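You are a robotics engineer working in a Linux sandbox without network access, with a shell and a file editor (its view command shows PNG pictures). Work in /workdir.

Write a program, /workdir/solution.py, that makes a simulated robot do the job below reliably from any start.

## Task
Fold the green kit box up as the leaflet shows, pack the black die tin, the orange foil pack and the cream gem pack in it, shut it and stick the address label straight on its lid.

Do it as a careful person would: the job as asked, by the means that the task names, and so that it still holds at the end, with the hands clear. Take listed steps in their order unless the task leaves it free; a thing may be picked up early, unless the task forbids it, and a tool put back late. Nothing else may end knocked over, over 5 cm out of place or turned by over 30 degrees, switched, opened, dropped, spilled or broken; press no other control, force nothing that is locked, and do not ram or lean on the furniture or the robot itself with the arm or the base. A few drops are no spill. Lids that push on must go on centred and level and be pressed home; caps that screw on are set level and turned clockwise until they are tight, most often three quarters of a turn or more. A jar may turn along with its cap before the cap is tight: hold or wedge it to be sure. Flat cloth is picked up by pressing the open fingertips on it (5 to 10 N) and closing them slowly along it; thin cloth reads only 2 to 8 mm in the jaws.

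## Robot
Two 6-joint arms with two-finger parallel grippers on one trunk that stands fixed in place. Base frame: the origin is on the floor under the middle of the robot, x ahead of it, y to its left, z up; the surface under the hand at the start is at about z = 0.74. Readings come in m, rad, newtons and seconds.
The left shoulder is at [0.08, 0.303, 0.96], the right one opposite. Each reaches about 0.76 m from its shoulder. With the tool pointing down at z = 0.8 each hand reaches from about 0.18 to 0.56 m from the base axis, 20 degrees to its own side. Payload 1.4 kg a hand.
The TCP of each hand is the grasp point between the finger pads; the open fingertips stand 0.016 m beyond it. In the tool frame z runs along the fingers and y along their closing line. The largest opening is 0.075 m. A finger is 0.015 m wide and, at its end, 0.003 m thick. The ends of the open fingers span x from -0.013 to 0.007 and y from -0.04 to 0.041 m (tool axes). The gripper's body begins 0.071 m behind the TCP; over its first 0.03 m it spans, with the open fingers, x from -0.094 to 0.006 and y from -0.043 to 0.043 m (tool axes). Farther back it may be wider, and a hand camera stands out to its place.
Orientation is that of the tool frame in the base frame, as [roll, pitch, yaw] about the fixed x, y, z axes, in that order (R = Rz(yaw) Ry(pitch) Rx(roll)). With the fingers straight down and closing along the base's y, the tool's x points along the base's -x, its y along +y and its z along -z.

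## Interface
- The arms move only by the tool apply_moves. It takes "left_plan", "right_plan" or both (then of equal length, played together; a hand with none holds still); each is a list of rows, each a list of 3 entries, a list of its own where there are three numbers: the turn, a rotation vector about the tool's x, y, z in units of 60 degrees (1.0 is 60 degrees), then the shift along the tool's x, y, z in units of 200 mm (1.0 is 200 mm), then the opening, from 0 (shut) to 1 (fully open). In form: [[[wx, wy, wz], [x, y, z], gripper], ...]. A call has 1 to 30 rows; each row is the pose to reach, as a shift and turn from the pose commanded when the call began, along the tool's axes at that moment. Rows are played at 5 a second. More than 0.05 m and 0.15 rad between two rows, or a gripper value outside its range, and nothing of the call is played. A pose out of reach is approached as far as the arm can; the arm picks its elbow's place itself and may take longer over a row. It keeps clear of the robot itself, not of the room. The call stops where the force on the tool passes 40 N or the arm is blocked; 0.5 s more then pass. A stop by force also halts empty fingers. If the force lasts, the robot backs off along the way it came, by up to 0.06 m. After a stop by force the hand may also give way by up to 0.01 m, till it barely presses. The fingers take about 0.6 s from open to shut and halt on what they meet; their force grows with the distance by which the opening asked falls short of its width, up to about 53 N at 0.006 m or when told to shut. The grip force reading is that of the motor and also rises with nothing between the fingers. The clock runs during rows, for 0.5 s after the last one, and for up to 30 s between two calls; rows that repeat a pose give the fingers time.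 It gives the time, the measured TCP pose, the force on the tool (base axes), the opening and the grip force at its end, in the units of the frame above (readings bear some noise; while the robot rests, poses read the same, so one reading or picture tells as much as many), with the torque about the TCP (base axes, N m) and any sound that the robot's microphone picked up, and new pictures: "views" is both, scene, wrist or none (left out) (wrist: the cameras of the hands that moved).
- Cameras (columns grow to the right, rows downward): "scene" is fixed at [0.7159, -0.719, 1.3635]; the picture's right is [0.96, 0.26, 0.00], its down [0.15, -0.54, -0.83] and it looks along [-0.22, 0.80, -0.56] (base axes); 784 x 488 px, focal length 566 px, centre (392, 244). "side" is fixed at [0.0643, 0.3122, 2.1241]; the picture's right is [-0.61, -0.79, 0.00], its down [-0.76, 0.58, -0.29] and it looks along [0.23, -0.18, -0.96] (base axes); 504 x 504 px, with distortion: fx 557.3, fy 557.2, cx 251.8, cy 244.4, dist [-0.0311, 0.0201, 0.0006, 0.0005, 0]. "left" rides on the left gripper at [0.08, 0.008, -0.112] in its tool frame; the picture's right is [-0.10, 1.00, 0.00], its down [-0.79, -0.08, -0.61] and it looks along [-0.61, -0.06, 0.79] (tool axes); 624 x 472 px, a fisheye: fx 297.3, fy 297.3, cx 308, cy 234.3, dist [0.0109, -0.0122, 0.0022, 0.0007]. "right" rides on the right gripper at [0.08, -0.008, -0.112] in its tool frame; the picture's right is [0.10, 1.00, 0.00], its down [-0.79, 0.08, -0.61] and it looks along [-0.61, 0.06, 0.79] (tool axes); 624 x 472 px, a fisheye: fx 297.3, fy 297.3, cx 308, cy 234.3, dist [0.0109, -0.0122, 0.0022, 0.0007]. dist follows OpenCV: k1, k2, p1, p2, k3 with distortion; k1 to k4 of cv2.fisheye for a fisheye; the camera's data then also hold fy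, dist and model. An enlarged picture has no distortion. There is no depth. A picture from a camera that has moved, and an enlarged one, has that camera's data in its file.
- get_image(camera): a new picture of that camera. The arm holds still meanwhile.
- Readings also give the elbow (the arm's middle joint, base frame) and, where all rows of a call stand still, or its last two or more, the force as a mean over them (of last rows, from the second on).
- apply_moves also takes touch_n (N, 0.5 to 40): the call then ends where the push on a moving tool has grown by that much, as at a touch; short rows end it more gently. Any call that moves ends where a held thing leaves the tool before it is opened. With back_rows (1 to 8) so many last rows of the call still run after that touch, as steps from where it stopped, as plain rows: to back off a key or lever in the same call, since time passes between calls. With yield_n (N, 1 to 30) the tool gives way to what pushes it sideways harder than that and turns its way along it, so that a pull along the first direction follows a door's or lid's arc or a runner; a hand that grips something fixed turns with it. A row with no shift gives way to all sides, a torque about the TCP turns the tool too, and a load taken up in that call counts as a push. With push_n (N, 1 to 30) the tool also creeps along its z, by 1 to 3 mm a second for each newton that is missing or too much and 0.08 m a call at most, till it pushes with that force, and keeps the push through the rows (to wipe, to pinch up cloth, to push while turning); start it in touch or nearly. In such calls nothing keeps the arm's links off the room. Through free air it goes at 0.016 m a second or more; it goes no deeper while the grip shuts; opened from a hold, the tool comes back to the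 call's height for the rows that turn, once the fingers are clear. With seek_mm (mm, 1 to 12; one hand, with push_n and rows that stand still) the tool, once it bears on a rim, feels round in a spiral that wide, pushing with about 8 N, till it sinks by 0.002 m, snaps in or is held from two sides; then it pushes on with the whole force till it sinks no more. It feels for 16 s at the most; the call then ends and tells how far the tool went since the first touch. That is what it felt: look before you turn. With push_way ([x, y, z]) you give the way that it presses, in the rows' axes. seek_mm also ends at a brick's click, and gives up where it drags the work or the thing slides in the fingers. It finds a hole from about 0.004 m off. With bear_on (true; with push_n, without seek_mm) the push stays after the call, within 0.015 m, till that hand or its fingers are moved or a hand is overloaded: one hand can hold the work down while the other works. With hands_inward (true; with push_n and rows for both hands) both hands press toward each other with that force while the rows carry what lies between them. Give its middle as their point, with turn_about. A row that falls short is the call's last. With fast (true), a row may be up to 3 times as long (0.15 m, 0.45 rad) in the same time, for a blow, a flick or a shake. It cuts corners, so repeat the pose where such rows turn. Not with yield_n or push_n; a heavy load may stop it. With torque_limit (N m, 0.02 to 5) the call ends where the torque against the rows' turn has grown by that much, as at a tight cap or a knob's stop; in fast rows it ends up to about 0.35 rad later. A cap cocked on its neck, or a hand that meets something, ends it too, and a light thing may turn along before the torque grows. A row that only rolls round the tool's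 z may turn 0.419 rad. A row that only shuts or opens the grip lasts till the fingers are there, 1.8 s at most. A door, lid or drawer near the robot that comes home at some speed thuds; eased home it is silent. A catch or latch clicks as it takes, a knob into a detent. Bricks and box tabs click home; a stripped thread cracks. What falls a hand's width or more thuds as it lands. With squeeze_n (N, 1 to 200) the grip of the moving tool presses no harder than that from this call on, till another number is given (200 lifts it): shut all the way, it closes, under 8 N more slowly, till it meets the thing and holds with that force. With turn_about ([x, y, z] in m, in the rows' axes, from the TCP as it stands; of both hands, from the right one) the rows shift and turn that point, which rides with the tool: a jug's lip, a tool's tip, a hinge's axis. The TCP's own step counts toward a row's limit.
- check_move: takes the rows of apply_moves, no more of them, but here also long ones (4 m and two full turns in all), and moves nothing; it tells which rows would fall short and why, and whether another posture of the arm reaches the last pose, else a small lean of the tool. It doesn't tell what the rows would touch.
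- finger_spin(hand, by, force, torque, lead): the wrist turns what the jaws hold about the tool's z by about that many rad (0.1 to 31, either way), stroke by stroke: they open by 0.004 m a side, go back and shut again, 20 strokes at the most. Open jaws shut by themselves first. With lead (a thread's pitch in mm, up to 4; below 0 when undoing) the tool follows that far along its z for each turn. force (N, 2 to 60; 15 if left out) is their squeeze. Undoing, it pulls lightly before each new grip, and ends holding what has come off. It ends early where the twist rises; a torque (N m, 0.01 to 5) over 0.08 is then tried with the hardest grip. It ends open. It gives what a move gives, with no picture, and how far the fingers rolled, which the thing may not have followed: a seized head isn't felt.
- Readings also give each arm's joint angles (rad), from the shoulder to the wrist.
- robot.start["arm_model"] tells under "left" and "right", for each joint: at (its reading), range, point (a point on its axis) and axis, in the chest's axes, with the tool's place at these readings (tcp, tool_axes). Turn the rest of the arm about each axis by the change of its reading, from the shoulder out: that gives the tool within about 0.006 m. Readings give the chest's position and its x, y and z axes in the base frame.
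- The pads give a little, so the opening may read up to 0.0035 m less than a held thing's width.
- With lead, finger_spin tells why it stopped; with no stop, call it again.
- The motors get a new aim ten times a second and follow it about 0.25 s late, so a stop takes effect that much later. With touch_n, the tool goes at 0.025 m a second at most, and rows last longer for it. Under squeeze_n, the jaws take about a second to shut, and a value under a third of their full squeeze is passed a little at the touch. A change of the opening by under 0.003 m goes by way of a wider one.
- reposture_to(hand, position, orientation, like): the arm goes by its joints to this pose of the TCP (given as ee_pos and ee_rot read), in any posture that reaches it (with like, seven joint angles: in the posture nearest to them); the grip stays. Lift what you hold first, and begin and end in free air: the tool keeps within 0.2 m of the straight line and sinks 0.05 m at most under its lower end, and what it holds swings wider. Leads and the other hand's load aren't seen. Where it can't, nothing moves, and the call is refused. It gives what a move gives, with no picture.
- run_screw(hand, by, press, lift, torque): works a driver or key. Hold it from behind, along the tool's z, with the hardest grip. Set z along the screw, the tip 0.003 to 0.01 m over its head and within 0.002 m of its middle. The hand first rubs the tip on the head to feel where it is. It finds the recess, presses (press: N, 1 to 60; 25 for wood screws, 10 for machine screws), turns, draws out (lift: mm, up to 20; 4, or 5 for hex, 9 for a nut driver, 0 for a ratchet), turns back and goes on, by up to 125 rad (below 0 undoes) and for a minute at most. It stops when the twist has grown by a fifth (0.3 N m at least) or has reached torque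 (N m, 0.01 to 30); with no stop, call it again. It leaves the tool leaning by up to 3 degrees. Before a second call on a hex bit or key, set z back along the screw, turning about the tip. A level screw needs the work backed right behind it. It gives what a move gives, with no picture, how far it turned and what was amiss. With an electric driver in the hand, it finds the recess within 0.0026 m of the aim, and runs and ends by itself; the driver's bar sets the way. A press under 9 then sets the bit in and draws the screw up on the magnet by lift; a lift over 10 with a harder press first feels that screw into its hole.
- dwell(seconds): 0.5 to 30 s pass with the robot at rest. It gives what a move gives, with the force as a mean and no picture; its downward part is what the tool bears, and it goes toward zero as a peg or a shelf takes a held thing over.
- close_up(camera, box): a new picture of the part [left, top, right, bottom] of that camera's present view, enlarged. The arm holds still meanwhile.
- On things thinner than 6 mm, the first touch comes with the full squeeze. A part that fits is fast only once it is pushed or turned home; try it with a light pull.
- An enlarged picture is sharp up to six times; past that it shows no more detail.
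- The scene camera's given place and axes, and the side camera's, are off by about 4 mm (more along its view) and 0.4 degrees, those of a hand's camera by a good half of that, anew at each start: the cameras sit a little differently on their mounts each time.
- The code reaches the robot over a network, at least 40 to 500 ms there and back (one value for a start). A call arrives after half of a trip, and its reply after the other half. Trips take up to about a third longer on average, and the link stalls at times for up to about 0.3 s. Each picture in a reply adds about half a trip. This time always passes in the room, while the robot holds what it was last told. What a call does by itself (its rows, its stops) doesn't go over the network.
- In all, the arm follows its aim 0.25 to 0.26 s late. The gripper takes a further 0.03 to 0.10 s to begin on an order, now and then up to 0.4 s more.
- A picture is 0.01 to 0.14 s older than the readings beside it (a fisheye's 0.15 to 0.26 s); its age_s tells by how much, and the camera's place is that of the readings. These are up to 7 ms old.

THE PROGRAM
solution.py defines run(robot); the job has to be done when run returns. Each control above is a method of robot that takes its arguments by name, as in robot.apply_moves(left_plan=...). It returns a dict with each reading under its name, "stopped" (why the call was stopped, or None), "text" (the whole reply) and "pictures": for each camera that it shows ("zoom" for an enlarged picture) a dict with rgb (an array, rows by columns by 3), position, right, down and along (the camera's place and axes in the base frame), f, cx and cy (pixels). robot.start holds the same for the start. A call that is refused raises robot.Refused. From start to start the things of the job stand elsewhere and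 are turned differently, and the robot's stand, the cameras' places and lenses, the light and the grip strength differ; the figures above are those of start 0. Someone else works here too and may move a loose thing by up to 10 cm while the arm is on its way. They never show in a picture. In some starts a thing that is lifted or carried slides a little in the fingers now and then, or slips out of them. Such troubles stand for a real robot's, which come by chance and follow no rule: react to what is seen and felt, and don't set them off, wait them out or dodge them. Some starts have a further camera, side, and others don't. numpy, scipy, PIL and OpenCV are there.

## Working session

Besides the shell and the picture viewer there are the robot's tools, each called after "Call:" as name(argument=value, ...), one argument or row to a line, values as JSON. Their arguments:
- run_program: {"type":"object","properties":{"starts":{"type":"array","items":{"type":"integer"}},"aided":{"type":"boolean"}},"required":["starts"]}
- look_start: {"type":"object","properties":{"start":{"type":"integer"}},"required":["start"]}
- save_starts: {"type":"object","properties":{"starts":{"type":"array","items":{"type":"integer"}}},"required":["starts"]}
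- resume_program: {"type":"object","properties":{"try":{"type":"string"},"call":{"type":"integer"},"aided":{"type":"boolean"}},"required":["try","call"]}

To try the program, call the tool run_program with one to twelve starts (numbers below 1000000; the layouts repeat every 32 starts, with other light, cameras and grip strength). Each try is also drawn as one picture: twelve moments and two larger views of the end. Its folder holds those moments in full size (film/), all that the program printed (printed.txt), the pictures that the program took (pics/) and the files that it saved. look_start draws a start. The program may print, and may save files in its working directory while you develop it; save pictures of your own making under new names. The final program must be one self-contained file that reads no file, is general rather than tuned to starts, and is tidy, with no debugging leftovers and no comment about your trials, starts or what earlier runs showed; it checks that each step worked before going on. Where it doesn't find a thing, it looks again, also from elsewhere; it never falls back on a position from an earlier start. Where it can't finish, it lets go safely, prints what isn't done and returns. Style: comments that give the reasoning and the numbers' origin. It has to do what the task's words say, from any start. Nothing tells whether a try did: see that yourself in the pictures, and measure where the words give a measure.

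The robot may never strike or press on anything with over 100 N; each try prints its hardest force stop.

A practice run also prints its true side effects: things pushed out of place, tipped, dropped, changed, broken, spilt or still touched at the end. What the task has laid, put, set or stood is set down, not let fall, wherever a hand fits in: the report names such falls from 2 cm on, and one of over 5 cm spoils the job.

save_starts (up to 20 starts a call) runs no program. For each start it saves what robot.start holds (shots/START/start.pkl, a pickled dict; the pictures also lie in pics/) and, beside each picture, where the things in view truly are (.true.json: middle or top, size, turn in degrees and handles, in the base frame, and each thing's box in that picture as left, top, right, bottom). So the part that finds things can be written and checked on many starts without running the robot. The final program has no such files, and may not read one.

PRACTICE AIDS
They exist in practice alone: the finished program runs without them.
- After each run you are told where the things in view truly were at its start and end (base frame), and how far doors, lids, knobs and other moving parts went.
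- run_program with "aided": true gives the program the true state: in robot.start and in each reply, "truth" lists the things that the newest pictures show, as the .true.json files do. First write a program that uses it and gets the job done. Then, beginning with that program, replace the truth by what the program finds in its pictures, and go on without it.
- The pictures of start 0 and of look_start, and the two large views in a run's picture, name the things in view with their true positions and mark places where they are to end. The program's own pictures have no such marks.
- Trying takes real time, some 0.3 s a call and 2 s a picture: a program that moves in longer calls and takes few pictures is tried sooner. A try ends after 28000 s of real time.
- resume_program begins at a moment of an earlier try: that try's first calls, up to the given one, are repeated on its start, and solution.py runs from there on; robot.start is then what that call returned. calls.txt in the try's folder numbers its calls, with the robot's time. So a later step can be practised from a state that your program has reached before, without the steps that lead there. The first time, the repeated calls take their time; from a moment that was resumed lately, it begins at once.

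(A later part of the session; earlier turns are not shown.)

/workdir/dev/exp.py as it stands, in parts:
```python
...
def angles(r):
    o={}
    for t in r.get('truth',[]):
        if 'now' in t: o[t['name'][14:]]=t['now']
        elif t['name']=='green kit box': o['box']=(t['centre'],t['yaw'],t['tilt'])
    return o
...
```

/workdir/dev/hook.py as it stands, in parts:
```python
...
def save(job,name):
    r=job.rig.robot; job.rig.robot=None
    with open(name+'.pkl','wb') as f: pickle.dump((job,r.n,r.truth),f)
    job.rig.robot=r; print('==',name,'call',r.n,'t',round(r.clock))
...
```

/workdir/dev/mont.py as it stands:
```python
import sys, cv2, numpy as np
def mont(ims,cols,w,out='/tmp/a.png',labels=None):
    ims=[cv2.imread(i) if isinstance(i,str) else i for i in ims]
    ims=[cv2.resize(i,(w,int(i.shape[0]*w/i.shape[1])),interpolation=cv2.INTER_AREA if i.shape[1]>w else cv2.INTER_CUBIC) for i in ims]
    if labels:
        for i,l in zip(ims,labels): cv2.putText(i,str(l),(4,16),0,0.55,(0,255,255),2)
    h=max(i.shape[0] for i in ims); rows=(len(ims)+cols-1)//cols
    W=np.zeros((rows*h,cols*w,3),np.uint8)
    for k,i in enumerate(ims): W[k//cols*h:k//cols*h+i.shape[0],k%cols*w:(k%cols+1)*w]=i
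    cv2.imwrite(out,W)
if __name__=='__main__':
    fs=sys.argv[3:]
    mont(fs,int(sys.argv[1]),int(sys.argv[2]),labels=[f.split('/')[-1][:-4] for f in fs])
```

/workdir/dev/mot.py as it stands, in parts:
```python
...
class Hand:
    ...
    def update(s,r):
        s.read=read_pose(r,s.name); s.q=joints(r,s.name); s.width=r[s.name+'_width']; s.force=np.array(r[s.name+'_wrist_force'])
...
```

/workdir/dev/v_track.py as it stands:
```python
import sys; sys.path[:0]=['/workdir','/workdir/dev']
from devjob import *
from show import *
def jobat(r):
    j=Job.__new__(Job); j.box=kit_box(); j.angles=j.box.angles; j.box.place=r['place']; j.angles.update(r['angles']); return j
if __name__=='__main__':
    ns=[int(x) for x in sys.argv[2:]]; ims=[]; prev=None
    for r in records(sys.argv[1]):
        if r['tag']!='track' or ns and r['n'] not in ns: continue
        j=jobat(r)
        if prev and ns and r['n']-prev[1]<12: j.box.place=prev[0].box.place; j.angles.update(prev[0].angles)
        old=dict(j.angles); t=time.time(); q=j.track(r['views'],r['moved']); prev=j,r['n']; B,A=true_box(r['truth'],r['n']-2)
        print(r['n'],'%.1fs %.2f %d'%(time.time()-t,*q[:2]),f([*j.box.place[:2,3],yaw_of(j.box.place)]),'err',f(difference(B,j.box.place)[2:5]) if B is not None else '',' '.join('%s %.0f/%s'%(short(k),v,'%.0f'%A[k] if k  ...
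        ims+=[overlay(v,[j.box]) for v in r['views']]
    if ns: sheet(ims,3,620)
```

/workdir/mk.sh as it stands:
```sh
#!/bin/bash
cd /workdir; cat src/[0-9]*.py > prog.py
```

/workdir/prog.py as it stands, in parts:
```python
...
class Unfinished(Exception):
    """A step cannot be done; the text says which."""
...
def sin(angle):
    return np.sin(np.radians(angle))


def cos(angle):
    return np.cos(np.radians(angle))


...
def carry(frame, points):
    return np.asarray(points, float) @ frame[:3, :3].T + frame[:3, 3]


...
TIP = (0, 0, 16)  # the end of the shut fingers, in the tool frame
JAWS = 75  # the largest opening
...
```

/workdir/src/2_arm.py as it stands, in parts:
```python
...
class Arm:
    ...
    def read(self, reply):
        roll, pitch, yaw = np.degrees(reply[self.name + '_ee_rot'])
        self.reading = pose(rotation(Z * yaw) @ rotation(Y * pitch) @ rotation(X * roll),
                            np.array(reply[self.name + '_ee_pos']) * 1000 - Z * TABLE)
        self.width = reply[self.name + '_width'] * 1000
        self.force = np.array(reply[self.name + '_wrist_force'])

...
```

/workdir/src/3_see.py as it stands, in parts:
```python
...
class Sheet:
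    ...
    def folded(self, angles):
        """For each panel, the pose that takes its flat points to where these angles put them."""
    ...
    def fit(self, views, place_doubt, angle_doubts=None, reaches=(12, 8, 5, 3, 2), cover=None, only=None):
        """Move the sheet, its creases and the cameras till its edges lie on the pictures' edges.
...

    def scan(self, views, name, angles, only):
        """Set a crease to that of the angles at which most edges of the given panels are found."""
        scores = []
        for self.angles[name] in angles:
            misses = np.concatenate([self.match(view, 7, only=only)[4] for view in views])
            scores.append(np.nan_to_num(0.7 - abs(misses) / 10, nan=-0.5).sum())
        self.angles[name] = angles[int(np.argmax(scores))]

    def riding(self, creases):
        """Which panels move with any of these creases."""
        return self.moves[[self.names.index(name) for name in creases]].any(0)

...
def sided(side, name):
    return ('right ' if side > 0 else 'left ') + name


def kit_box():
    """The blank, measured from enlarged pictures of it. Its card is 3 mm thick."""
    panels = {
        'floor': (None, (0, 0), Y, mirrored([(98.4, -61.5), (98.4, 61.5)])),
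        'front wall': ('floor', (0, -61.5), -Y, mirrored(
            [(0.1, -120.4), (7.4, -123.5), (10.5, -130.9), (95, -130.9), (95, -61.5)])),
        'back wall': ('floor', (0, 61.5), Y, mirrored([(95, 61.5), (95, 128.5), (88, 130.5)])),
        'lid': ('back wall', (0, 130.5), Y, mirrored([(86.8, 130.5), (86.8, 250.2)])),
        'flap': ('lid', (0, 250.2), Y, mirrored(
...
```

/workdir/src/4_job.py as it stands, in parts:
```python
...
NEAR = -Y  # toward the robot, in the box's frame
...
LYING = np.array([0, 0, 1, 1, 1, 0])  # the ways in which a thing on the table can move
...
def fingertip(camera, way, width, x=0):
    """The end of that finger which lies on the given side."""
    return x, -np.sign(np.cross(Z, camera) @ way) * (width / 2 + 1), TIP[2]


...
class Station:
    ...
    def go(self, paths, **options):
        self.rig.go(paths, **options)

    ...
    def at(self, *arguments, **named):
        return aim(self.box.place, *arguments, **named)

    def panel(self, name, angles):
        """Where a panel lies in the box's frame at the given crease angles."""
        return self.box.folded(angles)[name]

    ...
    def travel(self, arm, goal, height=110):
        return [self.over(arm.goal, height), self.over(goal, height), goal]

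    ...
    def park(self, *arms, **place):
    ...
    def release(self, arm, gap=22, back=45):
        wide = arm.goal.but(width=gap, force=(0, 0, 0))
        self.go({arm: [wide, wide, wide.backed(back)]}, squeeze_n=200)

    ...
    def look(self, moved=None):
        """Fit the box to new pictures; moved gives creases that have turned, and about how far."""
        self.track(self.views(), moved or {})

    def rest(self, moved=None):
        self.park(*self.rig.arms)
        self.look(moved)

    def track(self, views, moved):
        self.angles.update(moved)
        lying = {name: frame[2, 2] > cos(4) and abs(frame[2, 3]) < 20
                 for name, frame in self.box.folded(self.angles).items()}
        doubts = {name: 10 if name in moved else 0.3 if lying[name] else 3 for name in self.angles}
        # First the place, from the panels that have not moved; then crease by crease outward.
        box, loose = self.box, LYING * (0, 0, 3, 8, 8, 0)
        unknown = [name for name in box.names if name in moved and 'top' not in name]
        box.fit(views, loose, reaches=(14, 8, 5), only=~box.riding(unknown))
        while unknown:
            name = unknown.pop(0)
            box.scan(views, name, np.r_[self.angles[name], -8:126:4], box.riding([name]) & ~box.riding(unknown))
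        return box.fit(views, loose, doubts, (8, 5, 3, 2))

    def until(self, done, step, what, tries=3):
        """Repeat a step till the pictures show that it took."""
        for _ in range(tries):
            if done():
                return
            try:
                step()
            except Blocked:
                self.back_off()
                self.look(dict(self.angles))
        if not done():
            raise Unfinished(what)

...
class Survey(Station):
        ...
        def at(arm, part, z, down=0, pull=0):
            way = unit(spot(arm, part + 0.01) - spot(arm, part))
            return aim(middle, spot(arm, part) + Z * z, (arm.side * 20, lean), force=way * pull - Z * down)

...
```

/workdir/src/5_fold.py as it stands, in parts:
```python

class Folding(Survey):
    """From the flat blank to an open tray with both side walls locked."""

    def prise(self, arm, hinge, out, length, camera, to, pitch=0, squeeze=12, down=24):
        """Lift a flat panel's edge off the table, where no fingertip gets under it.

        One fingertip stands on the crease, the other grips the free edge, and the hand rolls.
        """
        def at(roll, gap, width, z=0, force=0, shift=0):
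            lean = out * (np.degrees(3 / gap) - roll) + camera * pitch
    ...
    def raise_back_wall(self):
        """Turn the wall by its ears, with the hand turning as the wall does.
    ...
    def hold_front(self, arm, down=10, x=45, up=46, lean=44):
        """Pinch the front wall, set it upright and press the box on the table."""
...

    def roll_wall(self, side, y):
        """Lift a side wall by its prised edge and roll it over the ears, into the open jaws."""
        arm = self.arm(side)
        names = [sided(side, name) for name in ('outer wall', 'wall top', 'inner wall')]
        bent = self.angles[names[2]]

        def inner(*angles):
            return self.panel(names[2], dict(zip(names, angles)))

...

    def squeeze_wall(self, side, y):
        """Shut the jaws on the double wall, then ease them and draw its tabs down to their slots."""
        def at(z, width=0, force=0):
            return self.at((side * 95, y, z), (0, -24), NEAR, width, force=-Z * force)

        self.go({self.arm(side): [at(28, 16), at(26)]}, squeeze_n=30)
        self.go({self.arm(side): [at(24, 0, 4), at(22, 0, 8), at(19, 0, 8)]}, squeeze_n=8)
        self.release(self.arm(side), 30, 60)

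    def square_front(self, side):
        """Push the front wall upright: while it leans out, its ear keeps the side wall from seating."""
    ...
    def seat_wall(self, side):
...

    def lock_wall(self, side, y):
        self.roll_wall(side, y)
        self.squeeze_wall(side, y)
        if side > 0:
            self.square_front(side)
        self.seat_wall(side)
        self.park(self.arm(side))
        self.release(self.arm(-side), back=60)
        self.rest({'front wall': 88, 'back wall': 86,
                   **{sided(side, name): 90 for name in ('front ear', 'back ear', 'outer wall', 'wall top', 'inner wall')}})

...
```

Call:
resume_program(
  try="runs/059_start0",
  call=201,
  aided=true,
)

```text
start 0: the program crashed; ended at 390 s after 43 calls; force stops 1, the hardest at 40 N; side effects: none; picture: runs/060_start0/film.png
truly, at the start (base frame, m): green kit box middle [0.503, 0.025, 0.741], turned 60.0 degrees; black die tin middle [0.539, 0.431, 0.757], turned -96.0 degrees; green kit box inside top [0.5, 0.027, 0.743], turned 60.0 degrees; orange foil pack middle [0.446, 0.447, 0.758], turned -100.0 degrees; cream gem pack middle [0.357, 0.462, 0.757], turned -103.0 degrees; address label middle [0.499, -0.299, 0.815], turned -83.0 degrees; green kit box right lid wing middle [0.393, 0.217, 0.741], turned to 0.0 degrees (shut 90.0, open 0.0); kit goods board middle [0.446, 0.447, 0.744], turned -100.0 degrees; green kit box tuck flap middle [0.259, 0.164, 0.741], turned to -0.0 degrees (shut 90.0, open 0.0); green kit box right back ear middle [0.482, 0.178, 0.741], turned to 0.0 degrees (shut 90.0, open 0.0); green kit box lid middle [0.338, 0.119, 0.741], turned to 0.0 degrees (shut 90.0, open 0.0); label feeder middle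 [0.537, -0.294, 0.777], turned -83.0 degrees; green kit box left inner wall middle [0.4, -0.156, 0.741], turned to 0.0 degrees (shut 90.0, open 0.0); green kit box back wall middle [0.419, 0.072, 0.741], turned to -0.0 degrees (shut 90.0, open 0.0); green kit box left wall top middle [0.418, -0.124, 0.741], turned to 0.0 degrees (shut 90.0, open 0.0); green kit box right inner wall middle [0.606, 0.205, 0.741], turned to 0.0 degrees (shut 90.0, open 0.0)
truly, at the end (base frame, m): green kit box middle [0.406, 0.105, 0.741], turned -88.0 degrees; black die tin middle [0.539, 0.431, 0.757], turned -96.0 degrees; green kit box inside top [0.41, 0.106, 0.743], turned -88.0 degrees; orange foil pack middle [0.446, 0.447, 0.758], turned -100.0 degrees; cream gem pack middle [0.357, 0.462, 0.757], turned -103.0 degrees; address label middle [0.499, -0.299, 0.815], turned -83.0 degrees; green kit box right inner wall middle [0.412, -0.1, 0.76], turned to 14.7 degrees (shut 90.0, open 0.0); green kit box left inner wall middle [0.4, 0.313, 0.75], turned to 13.9 degrees (shut 90.0, open 0.0); green kit box right wall top middle [0.411, -0.065, 0.747], turned to 2.1 degrees (shut 90.0, open 0.0); green kit box right front ear middle [0.366, 0.005, 0.78], turned to 81.2 degrees (shut 90.0, open 0.0); green kit box left wall top middle [0.401, 0.276, 0.742], turned to -0.5 degrees (shut 90.0, open 0.0); green kit box left front ear middle [0.361, 0.201, 0.78], turned to 86.6 degrees (shut 90.0, open 0.0); green kit box right outer wall middle [0.41, -0.027, 0.744], turned to 4.2 degrees (shut 90.0, open 0.0); green kit box left outer wall middle [0.402, 0.238, 0.742], turned to 0.4 degrees (shut 90.0, open 0.0); green kit box left back ear middle [0.474, 0.208, 0.783], turned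 to 77.5 degrees (shut 90.0, open 0.0); green kit box right back ear middle [0.479, 0.006, 0.783], turned to 76.9 degrees (shut 90.0, open 0.0)
truly, parts that move: green kit box right lid wing turns from 90 (shut) to 0 (open) degrees: 0 at the start, 0 to 0.5 on the way, 0.4 at the end; green kit box tuck flap turns from 90 (shut) to 0 (open) degrees: -0 at the start, -0 to -0 on the way, 0 at the end; green kit box right back ear turns from 90 (shut) to 0 (open) degrees: 0 at the start, 0 to 151.6 on the way, 76.9 at the end; green kit box lid turns from 90 (shut) to 0 (open) degrees: 0 at the start, -0.1 to 0.1 on the way, -0.1 at the end; green kit box left inner wall turns from 90 (shut) to 0 (open) degrees: 0 at the start, -0.1 to 39.5 on the way, 13.9 at the end; green kit box back wall turns from 90 (shut) to 0 (open) degrees: -0 at the start, -0.1 to 87.2 on the way, 38.6 at the end; green kit box left wall top turns from 90 (shut) to 0 (open) degrees: 0 at the start, -0.6 to 2 on the way, -0.5 at the end; green kit box right inner wall turns from 90 (shut) to 0 (open) degrees: 0 at the start, 0 to 40.1 on the way, 14.7 at the end
Traceback (most recent call last):
  File "/workdir/dev/hook.py", line 61, in drive
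    for s in steps: getattr(job,s)(); save(job,s)
                                      ~~~~^^^^^^^
  File "/workdir/dev/hook.py", line 53, in save
    with open(name+'.pkl','wb') as f: pickle.dump((job,r.n,r.truth),f)
                                      ~~~~~~~~~~~^^^^^^^^^^^^^^^^^^^^^
_pickle.PicklingError: Can't pickle <class '<run_path>.D'>: import of module '<run_path>' failed

During handling of the above exception, another exception occurred:

Traceback (most recent call last):
  File "solution.py", line 17, in run
    def run(robot): drive(robot,D,['lock_right','lock_left','probe'],'/workdir/runs/059_start0/turn_in_ears.pkl')
                    ~~~~~^^^^^^^^^^^^^^^^^^^^^^^^^^^^^^^^^^^^^^^^^^^^^^^^^^^^^^^^^^^^^^^^^^^^^^^^^^^^^^^^^^^^^^^^
  File "/workdir/dev/hook.py", line 62, in drive
    except Exception as e: print('FAILED',repr(e),[f'{f.name}:{f.lineno}' for f in traceback.extract_tb(e.__traceback__)][1:]); save(job,'failed')
                                                                                                                                ~~~~^^^^^^^^^^^^^^
  File "/workdir/dev/hook.py", line 53, in save
    with open(name+'.pkl','wb') as f: pickle.dump((job,r.n,r.truth),f)
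                                                       ^^^
AttributeError: 'NoneType' object has no attribute 'n'
```

```bash
cd /workdir; sed -i "s/r=job.rig.robot; job.rig.robot=None/r=job.rig.robot; job=copy.copy(job); job.__class__=Job; job.rig.robot=None/" dev/hook.py; cut -c1-200 runs/060_start0/log.txt; python dev/mont.py 4 450 runs/060_start0/film/*.png 2>/dev/null | tail -1; ls runs/060_start0/film | head -20
```

```text
  . 202 pinch R (95,90,37) e(0.9,-1.6,1.2) r0 F(4,-5,0) w30.4
  . 203 pinch R (95,90,37) e(0.6,-0.1,2.3) r0 F(6,-7,1) w2.0
  . 204 turn R (95,64,47) e(-1.6,-2.7,-2.5) r1 F(-2,3,1) w2.0
 look 207 0.57 700 (407,93,-92) err (-1.3,12,-0.1) back 36/33 flap -3/? Rbackear 78/89
  . 208 pinch L (-95,68,50) e(0.5,-0.6,0.3) r1 F(0,1,1) w30.4
  . 209 pinch L (-95,68,50) e(0.9,-1.6,-0.8) r0 F(-1,-6,1) w2.0
  . 210 release R (100,16,91) e(-0,-0.1,-2) r0 F(-4,3,-2) w22.1
  . 211 raise_back_wall R (220,-30,110) e(1.1,0.3,-0.1) r0 F(1,-1,-1) w0.0
  . 212 turn L (-95,27,37) e(1.1,-1.8,-1) r1 F(-1,1,4) w2.0
 look 215 0.69 919 (403,93,-92) err (-1.9,14,-1.5) front 76/76 back 86/86 Lbackear 77/89
  . 216 raise_back_wall L (-96,31,37) e(1.3,-3.4,-2.5) r0 F(-1,-3,12) w2.0
 look 219 0.68 902 (402,93,-92) err (-1.7,14,-2.6) back 87/87 Rinner 17/14 Lbackear 78/89
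  . 220 roll_wall R (248,-12,31) e(-0.4,1.2,1.8) r0 F(0,1,1) w0.0
  . 221 roll_wall R (235,-12,19) e(4,-0.6,-1.8) r1 F(5,-0,2) w0.0
  . 222 roll_wall R (191,-12,101) e(-0.3,-2.7,-1.7) r1 F(0,1,0) w0.0
  . 223 roll_wall R (91,-12,97) e(-4.2,-2.6,1.5) r1 F(4,-3,0) w0.0
  . 224 roll_wall R (92,-12,89) e(-0.6,-9.9,-7.3) r3 F(-0,-0,2) w25.0
  . 225 roll_wall R (82,-12,81) e(14,-14,-17) r5 F(2,-2,0) w25.0
  . 226 roll_wall R (79,-12,68) e(22,-16,-23) r7 F(1,-1,2) w24.0
  . 227 roll_wall R (57,-12,55) e(2,-5.6,-3.1) r1 F(1,-0,0) w42.8
  . 228 roll_wall R (73,-12,31) e(3,-3.2,-0) r1 F(-3,2,1) w25.8
  . 229 squeeze_wall R (95,-12,26) e(-1.4,1,0.1) r0 F(-5,3,1) w2.4
  . 230 squeeze_wall R (95,-12,19) e(-2.4,2.2,0.4) r1 F(-1,3,4) w2.7
  . 231 release R (95,-36,74) e(-0.1,1.2,-1.7) r0 F(0,0,-2) w29.8
  . 232 square_front R (75,-82,55) e(0.2,1.3,1.8) r1 F(2,-1,1) w0.0
  . 233 square_front R (75,-63,55) e(1.4,3.9,1.6) r1 F(3,-3,0) w0.0
  . 234 square_front R (75,-80,100) e(-0,0.3,-1.6) r0 F(0,1,-2) w0.0
  . 235 seat_wall R (90,-8,79) e(0.1,-1.8,0.9) r1 F(0,0,1) w0.0
  . 236 seat_wall R (90,-8,72) e(1.3,-7.4,-7.8) r2 F(-2,0,1) w0.0
  . 237 seat_wall R (90,-8,72) e(0.7,-12,-15) r3 F(-2,2,1) w0.0
  . 238 seat_wall R (90,-8,100) e(-1.5,-0,-3.8) r0 F(1,-1,-2) w0.0
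  . 240 release L (-97,-11,78) e(1.8,-0.7,-0.9) r0 F(0,3,-1) w22.1
 look 244 0.67 1078 (405,90,-90) err (-2.0,15,-1.8) front 77/? back 38/? Rfrontear 109/81 Rbackear 77/77 Router -2/4 Rwalltop 92/2 Rinner 86/15 Linner 17/14
FAILED PicklingError("Can't pickle <class '<run_path>.D'>: import of module '<run_path>' failed") ['save:53']
00_0s.png
01_23s.png
02_52s.png
03_69s.png
04_96s.png
05_125s.png
06_160s.png
07_209s.png
08_263s.png
09_309s.png
10_350s.png
11_390s.png
```

```bash
cd /workdir; python - <<'E'
p='src/5_fold.py'; s=open(p).read()
a=s.index("    def roll_wall(self"); b=s.index("    def squeeze_wall(")
s=s[:a]+'''    def on_inner_wall(self, side, angles, far, lean, width, force, along=0, inward=0):
        """The inner finger pushes the inner wall; with no width given, the outer one backs the outer."""
        wall = self.panel(sided(side, 'inner wall'), side_wall(side, *angles))
        spot = carry(wall, (side * (174.1 + far), GRIP_Y[side], -1.2))
        if width is None:
            width = min(JAWS, (99 - side * spot[0]) / cos(lean))
        return self.at(spot, (side * lean, -24), NEAR, width, fingertip(NEAR, -side * X, width, 6),
                       wall[:3, 2] * force + side * (wall[:3, 0] * along - X * inward))

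    def lift_wall(self, side, lean=32):
        """Stand a side wall up: the shut fingers' back carries its prised edge, then goes behind it."""
        arm, bent = self.arm(side), self.angles[sided(side, 'inner wall')]

        def edge(angles, depth, lean, inward=0, force=0, shift=0, pitch=10):
            wall = self.panel(sided(side, 'inner wall'), side_wall(side, *angles))
            spot = carry(wall, (side * 241.2, GRIP_Y[side], 0)) + shift
            contact = (0, fingertip(NEAR, -side * X, 0)[1] * (2.5 + depth / 7), TIP[2] - depth)
            return self.at(spot, (side * lean, -pitch), NEAR, 0, contact, wall[:3, 2] * force - side * X * inward)

        outer, top = (self.angles[sided(side, name)] for name in ('outer wall', 'wall top'))
        start, press = (outer, top, bent), np.interp(lean, (12, 32), (4.5, 3))
        depth = min(20, (67 * sin(outer + top + bent) + 76 * sin(outer) - 3) / cos(lean))
        self.go({arm: self.travel(arm, edge(start, depth, lean, shift=side * X * 9 + Z * 8))})
        self.go({arm: [edge(start, depth, lean, shift=side * X * 7), edge(start, depth, lean, press)]}, step=6)
        self.go({arm: [edge((max(outer, a), 3, bent + more), max(depth, deep), lean + (32 - lean) * part, press * hard, 1.5,
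                            pitch=10 + 8 * part)
                       for a, more, deep, part, hard in ((5, 3, 0, 0, 1), (13, 5, 15, 0.2, 0.9),
                                                         (24, 5, 20, 0.6, 0.6), (36, 5, 24, 1, 0.3))]
                 + [self.on_inner_wall(side, (a, 3, bent + 5), far, lean, 0, 2)
                    for a, far, lean in ((52, 46, 32), (65, 42, 32), (78, 34, 30), (90, 21, 30))]})
        self.look(side_wall(side, 88, 4, bent + 4))

    def roll_wall(self, side):
        """Roll the inner wall over the ears, till the double wall lies between the open jaws.

        The prised crease is now the softest. To break the one at the wall's top instead, the
        finger first pushes hard and only 13 mm beyond them.
        """
        for part in ([((90, 12, 22), 13, 30, 25, 14, -4)],
                     [((90, 30, 22), 13, 30, 25, 14, -2), ((90, 50, 22), 13, 30, 25, 14)],
                     [((90, 70, 22), 13, 30, 25, 14, 0, 2), ((90, 90, 22), 13, 30, None, 14, 0, 6)],
                     [((90, 90, 24), 26, 22, None, 8, 0, 6), ((90, 90, 28), 38, 12, None, 6, 0, 5)],
                     [((90, 90, 50), 42, 0, None, 5, 0, 4), ((90, 90, 68), 44, 0, None, 5, 0, 4)]):
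            self.go({self.arm(side): [self.on_inner_wall(side, *state) for state in part]})

'''+s[b:]
s=s.replace("def squeeze_wall(self, side, y):","def squeeze_wall(self, side):").replace("(side * 95, y, z), (0, -24)","(side * 95, GRIP_Y[side], z), (0, -24)")
a=s.index("    def lock_wall(self")
s=s[:a]+'''    def lock_wall(self, side, lean=32):
        arm, outer = self.arm(side), sided(side, 'outer wall')
        for _ in range(3):
            self.lift_wall(side, lean)
            if self.angles[outer] > 70:
                break
            self.park(arm)
            self.look(side_wall(side, 5, 0, 15))
        else:
            raise Unfinished(f'the {outer} does not come up')
        self.roll_wall(side)
        self.squeeze_wall(side)
        if side > 0:
            self.square_front(side)
        self.seat_wall(side)
        self.park(arm)
        self.release(self.arm(-side), back=60)
        self.angles.update({sided(side, name): 90 for name in ('front ear', 'back ear')})
        self.rest({'front wall': 88, 'back wall': 86, **side_wall(side, 90, 90, 90)})

    def lock_right(self):
        self.raise_back_wall()
        self.lock_wall(1)

    def lock_left(self):
        self.hold_front(self.right)
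        self.lock_wall(-1, 14)

'''
s=s.replace('''
class Folding(Survey):''','''
GRIP_Y = {1: -12, -1: -16}  # where each side wall is taken, clear of the other hand and the lid


class Folding(Survey):''')
open(p,'w').write(s)
p='src/3_see.py'; s=open(p).read()
s=s.replace('''    def scan(self, views, name, angles, only):
        """Set a crease to that of the angles at which most edges of the given panels are found."""
        scores = []
        for self.angles[name] in angles:
''','''    def scan(self, views, choices, only):
        """Take that choice of crease angles at which most edges of the given panels are found."""
        scores = []
        for choice in choices:
            self.angles.update(choice)
''').replace("        self.angles[name] = angles[int(np.argmax(scores))]\n","        self.angles.update(choices[int(np.argmax(scores))])\n")
s=s.replace('''def kit_box():''','''def side_wall(side, *angles):
    return dict(zip((sided(side, name) for name in ('outer wall', 'wall top', 'inner wall')), angles))


def kit_box():''')
open(p,'w').write(s)
p='src/4_job.py'; s=open(p).read()
a=s.index("        lying = {"); b=s.index("    def until(")
s=s[:a]+'''        # Panels that lie low keep their angles; standing ones get nudged and creep.
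        low = {name: frame[2, 2] > cos(25) and abs(frame[2, 3]) < 60
               for name, frame in self.box.folded(self.angles).items()}
        doubts = {name: 10 if name in moved else 0.3 if low[name] else 3 for name in self.angles}
        # First the place, from the panels that have not moved; then crease by crease outward.
        box, loose = self.box, LYING * (0, 0, 3, 8, 8, 0)
        unknown = [name for name in box.names if name in moved and 'top' not in name]
        box.fit(views, loose, reaches=(14, 8, 5), only=~box.riding(unknown))
        while unknown:
            name = unknown.pop(0)
            choices = [{name: angle} for angle in range(-8, 126, 4)]
            if 'inner' in name:  # a wall's top is too narrow to be found, so it bends along
                choices = [{name: angle, name.replace('inner wall', 'wall top'): max(0, angle - 20) * 9 / 7}
                           for angle in np.r_[0:20:4, 20:96:2]]
            expected = {crease: self.angles[crease] for crease in choices[0]}
            box.scan(views, [expected] + choices, box.riding([name]) & ~box.riding(unknown))
        return box.fit(views, loose, doubts, (8, 5, 3, 2))

'''+s[b:]
open(p,'w').write(s)
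E
./mk.sh; python dev/v_track.py runs/060_start0 244; python dev/v_clear.py >/dev/null
```

```text
244 1.7s 0.79 1192 (404,90,-90) err (-2.1,15,-2.3) front 77/? back 38/? Rfrontear 83/81 Rbackear 76/77 Router 3/4 Rwalltop 3/2 Rinner 18/15
```

Call:
resume_program(
  try="runs/059_start0",
  call=201,
  aided=true,
)

```text
start 0: the program ran to its end; ended at 456 s after 183 calls; force stops 0; side effects: none; picture: runs/061_start0/film.png
truly, at the start (base frame, m): green kit box middle [0.503, 0.025, 0.741], turned 60.0 degrees; black die tin middle [0.539, 0.431, 0.757], turned -96.0 degrees; green kit box inside top [0.5, 0.027, 0.743], turned 60.0 degrees; orange foil pack middle [0.446, 0.447, 0.758], turned -100.0 degrees; cream gem pack middle [0.357, 0.462, 0.757], turned -103.0 degrees; address label middle [0.499, -0.299, 0.815], turned -83.0 degrees; green kit box right lid wing middle [0.393, 0.217, 0.741], turned to 0.0 degrees (shut 90.0, open 0.0); kit goods board middle [0.446, 0.447, 0.744], turned -100.0 degrees; green kit box tuck flap middle [0.259, 0.164, 0.741], turned to -0.0 degrees (shut 90.0, open 0.0); green kit box right back ear middle [0.482, 0.178, 0.741], turned to 0.0 degrees (shut 90.0, open 0.0); green kit box lid middle [0.338, 0.119, 0.741], turned to 0.0 degrees (shut 90.0, open 0.0); label feeder middle [0.537, -0.294, 0.777], turned -83.0 degrees; green kit box left inner wall middle [0.4, -0.156, 0.741], turned to 0.0 degrees (shut 90.0, open 0.0); green kit box back wall middle [0.419, 0.072, 0.741], turned to -0.0 degrees (shut 90.0, open 0.0); green kit box left wall top middle [0.418, -0.124, 0.741], turned to 0.0 degrees (shut 90.0, open 0.0); green kit box right inner wall middle [0.606, 0.205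, 0.741], turned to 0.0 degrees (shut 90.0, open 0.0)
truly, at the end (base frame, m): green kit box middle [0.406, 0.092, 0.742], turned -92.0 degrees; black die tin middle [0.539, 0.431, 0.757], turned -96.0 degrees; green kit box inside top [0.41, 0.092, 0.743], turned -92.0 degrees; orange foil pack middle [0.446, 0.447, 0.758], turned -100.0 degrees; cream gem pack middle [0.357, 0.462, 0.757], turned -103.0 degrees; address label middle [0.499, -0.299, 0.815], turned -83.0 degrees; green kit box right inner wall middle [0.402, -0.036, 0.819], turned to 62.2 degrees (shut 90.0, open 0.0); green kit box left wall top middle [0.41, 0.236, 0.797], turned to 29.1 degrees (shut 90.0, open 0.0); green kit box left inner wall middle [0.409, 0.21, 0.822], turned to 62.8 degrees (shut 90.0, open 0.0); green kit box right wall top middle [0.401, -0.058, 0.791], turned to 28.9 degrees (shut 90.0, open 0.0); green kit box right front ear middle [0.352, -0.005, 0.783], turned to 81.0 degrees (shut 90.0, open 0.0); green kit box left outer wall middle [0.409, 0.213, 0.768], turned to 49.5 degrees (shut 90.0, open 0.0); green kit box right outer wall middle [0.402, -0.032, 0.765], turned to 42.2 degrees (shut 90.0, open 0.0); green kit box left front ear middle [0.358, 0.19, 0.783], turned to 87.0 degrees (shut 90.0, open 0.0); green kit box left back ear middle [0.482, 0.191, 0.783], turned to 77.4 degrees (shut 90.0, open 0.0); green kit box right back ear middle [0.476, -0.011, 0.783], turned to 76.8 degrees (shut 90.0, open 0.0)
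truly, parts that move: green kit box right lid wing turns from 90 (shut) to 0 (open) degrees: 0 at the start, 0 to 0.4 on the way, 0.4 at the end; green kit box tuck flap turns from 90 (shut) to 0 (open) degrees: -0 at the start, -0 to -0 on the way, -0 at the end; green kit box right back ear turns from 90 (shut) to 0 (open) degrees: 0 at the start, 0 to 100.9 on the way, 76.8 at the end; green kit box lid turns from 90 (shut) to 0 (open) degrees: 0 at the start, -0.8 to 0 on the way, -0.8 at the end; green kit box left inner wall turns from 90 (shut) to 0 (open) degrees: 0 at the start, 0 to 116 on the way, 62.8 at the end; green kit box back wall turns from 90 (shut) to 0 (open) degrees: -0 at the start, -0 to 81.8 on the way, 81.3 at the end; green kit box left wall top turns from 90 (shut) to 0 (open) degrees: 0 at the start, -1.2 to 56.4 on the way, 29.1 at the end; green kit box right inner wall turns from 90 (shut) to 0 (open) degrees: 0 at the start, 0 to 112 on the way, 62.2 at the end
```

```bash
cd /workdir; sed -n '/look 219/,$p' runs/061_start0/log.txt | cut -c1-200
```

```text
 look 219 0.70 884 (397,94,-91) err (-1.2,14,-3.2) back 81/82 Lbackear 77/89
  . 220 lift_wall R (248,-12,25) e(-0.3,1.3,1.5) r0 F(0,-1,2) w0.0
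  . 221 lift_wall R (239,-12,17) e(-1.6,-0.3,1) r0 F(2,1,2) w0.0
  . 222 lift_wall R (92,-12,97) e(-3.3,0,3.8) r1 F(4,-2,3) w0.0
 look 225 0.51 641 (397,94,-91) err (-1.0,14,-3.2) Rfrontear 81/88 Rbackear 75/88 Router 82/84 Rwalltop 92/8 Rinner 93/28 Lbackear 77/89
  . 226 roll_wall R (92,-12,89) e(-3.7,-6.3,-0.6) r1 F(2,-0,4) w25.0
  . 227 roll_wall R (82,-12,81) e(0.5,-6.7,-3.5) r2 F(3,-3,10) w25.3
  . 228 roll_wall R (79,-12,68) e(-1.4,-4.5,0.1) r1 F(2,-2,13) w24.3
  . 229 roll_wall R (57,-12,55) e(-2.6,-1.5,0.7) r1 F(3,-4,4) w43.3
  . 230 roll_wall R (73,-12,31) e(-1.8,-0.2,12) r1 F(4,-6,25) w28.1
  . 231 squeeze_wall R (95,-12,26) e(-6.6,4.8,16) r2 F(2,-6,29) w24.7
  . 232 squeeze_wall R (95,-12,19) e(-6.9,5.1,11) r2 F(2,-4,27) w29.1
  . 233 release R (95,-36,74) e(-2.5,4.3,-3.6) r2 F(-2,4,-9) w32.0
  . 234 square_front R (75,-82,55) e(0.1,2,2.9) r1 F(1,-0,3) w0.0
  . 235 square_front R (75,-63,55) e(-0.8,7.5,3.8) r2 F(-0,-0,1) w0.0
  . 236 square_front R (75,-80,100) e(1.4,0.7,-1.9) r0 F(-3,2,-1) w0.0
  . 237 seat_wall R (90,-8,79) e(-1,-0.1,1.6) r1 F(-0,0,1) w0.0
  . 238 seat_wall R (90,-8,72) e(1.4,-8.1,-8) r2 F(-0,1,1) w0.0
  . 239 seat_wall R (90,-8,72) e(1.1,-14,-15) r4 F(-1,-0,2) w0.0
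  . 240 seat_wall R (90,-8,100) e(0,-1,-4.3) r1 F(2,-2,-1) w0.0
  . 242 release L (-97,-21,66) e(1,1.8,0.4) r0 F(-1,-1,2) w22.1
 look 246 0.72 1167 (384,78,-98) err (-1.9,15,-0.3) front 73/? back 36/? Rfrontear 87/81 Rbackear 88/77 Router 44/44 Rwalltop 32/29 Rinner 60/62 Lfrontear 87/67
== lock_right call 246 t 392
  . 247 pinch R (45,-75,46) e(-0.8,-2.6,-1.7) r1 F(2,-1,2) w29.9
  . 248 pinch R (45,-75,46) e(-1.5,-0.7,-0.7) r1 F(2,0,1) w2.6
  . 249 hold_front R (45,-61,47) e(-3.8,16,4.1) r6 F(3,-6,13) w2.7
 look 252 0.59 663 (412,80,-97) err (-2.5,17,4.5) front 76/78 lid -3/? Rfrontear 87/81 Rbackear 84/77 Rinner 60/63 Lfrontear 86/68
  . 253 lift_wall L (-249,-16,24) e(-0.5,-0.3,1.3) r0 F(-0,-1,1) w0.0
  . 254 lift_wall L (-240,-16,16) e(0.5,-0.5,0.1) r0 F(-7,4,-0) w0.0
  . 255 lift_wall L (-92,-16,97) e(3.4,-0.5,2.6) r1 F(-1,-1,3) w0.0
 look 258 0.61 724 (410,79,-96) err (-2.1,18,1.3) Rfrontear 86/81 Rbackear 80/? Rwalltop 32/29 Rinner 60/64 Lfrontear 82/89 Lbackear 79/89 Louter 85/90 Lwalltop 13/7 Linner 29/26
  . 259 roll_wall L (-92,-16,89) e(10,-4.5,2.9) r3 F(-0,2,6) w25.2
  . 260 roll_wall L (-82,-16,81) e(5,-4.8,0.9) r2 F(-1,2,7) w25.7
  ! 261 ['stopped in row 2 (left hand): the held thing left the tool; the commanded pose is now the measured one']
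  . 262 roll_wall L (-79,-16,68) e(-3.5,-5.4,-6.6) r2 F(0,0,7) w22.6
  . 263 roll_wall L (-57,-16,55) e(-0.3,-8.3,-5.2) r2 F(-2,-3,1) w42.8
  . 264 roll_wall L (-73,-16,31) e(-1.8,-5.4,1.5) r1 F(-0,-3,18) w27.4
  . 265 squeeze_wall L (-95,-16,26) e(1.8,0.8,3.3) r1 F(-1,-5,19) w18.4
  . 266 squeeze_wall L (-95,-16,19) e(2.6,1.7,-0.1) r1 F(-0,-1,13) w16.0
  . 267 release L (-95,-40,74) e(3.3,0.5,-2.3) r1 F(1,3,-2) w30.1
  . 268 seat_wall L (-90,-8,79) e(-1,-4.9,1) r1 F(2,1,10) w0.0
  . 269 seat_wall L (-90,-8,72) e(4,-7.1,2) r2 F(4,-4,26) w0.0
  . 270 seat_wall L (-90,-8,72) e(8.4,-10,-3.9) r3 F(3,-2,28) w0.0
  . 271 seat_wall L (-90,-8,100) e(0.6,-3.8,-4.9) r1 F(-0,-0,-2) w0.0
  . 274 release R (88,-90,91) e(0.8,-3.2,-3.3) r2 F(-3,1,-1) w21.9
 look 279 0.72 1333 (404,77,-93) err (-1.3,15,-1.4) front 65/? back 36/? Router 42/42 Rwalltop 33/29 Lfrontear 91/87 Lbackear 87/77 Louter 50/50 Lwalltop 36/29 Linner 58/63
== lock_left call 279 t 440
tip y -20  z-30:269 z0:185 z30:185 z60:185 z100:185 z140:185 z200:185
tip y -150  z-30:269 z0:185 z30:185 z60:185 z100:185 z140:185 z200:185
tip y -300  z-30:269 z0:203 z30:199 z60:227 z100:227 z140:218 z200:185
== probe call 279 t 440
```

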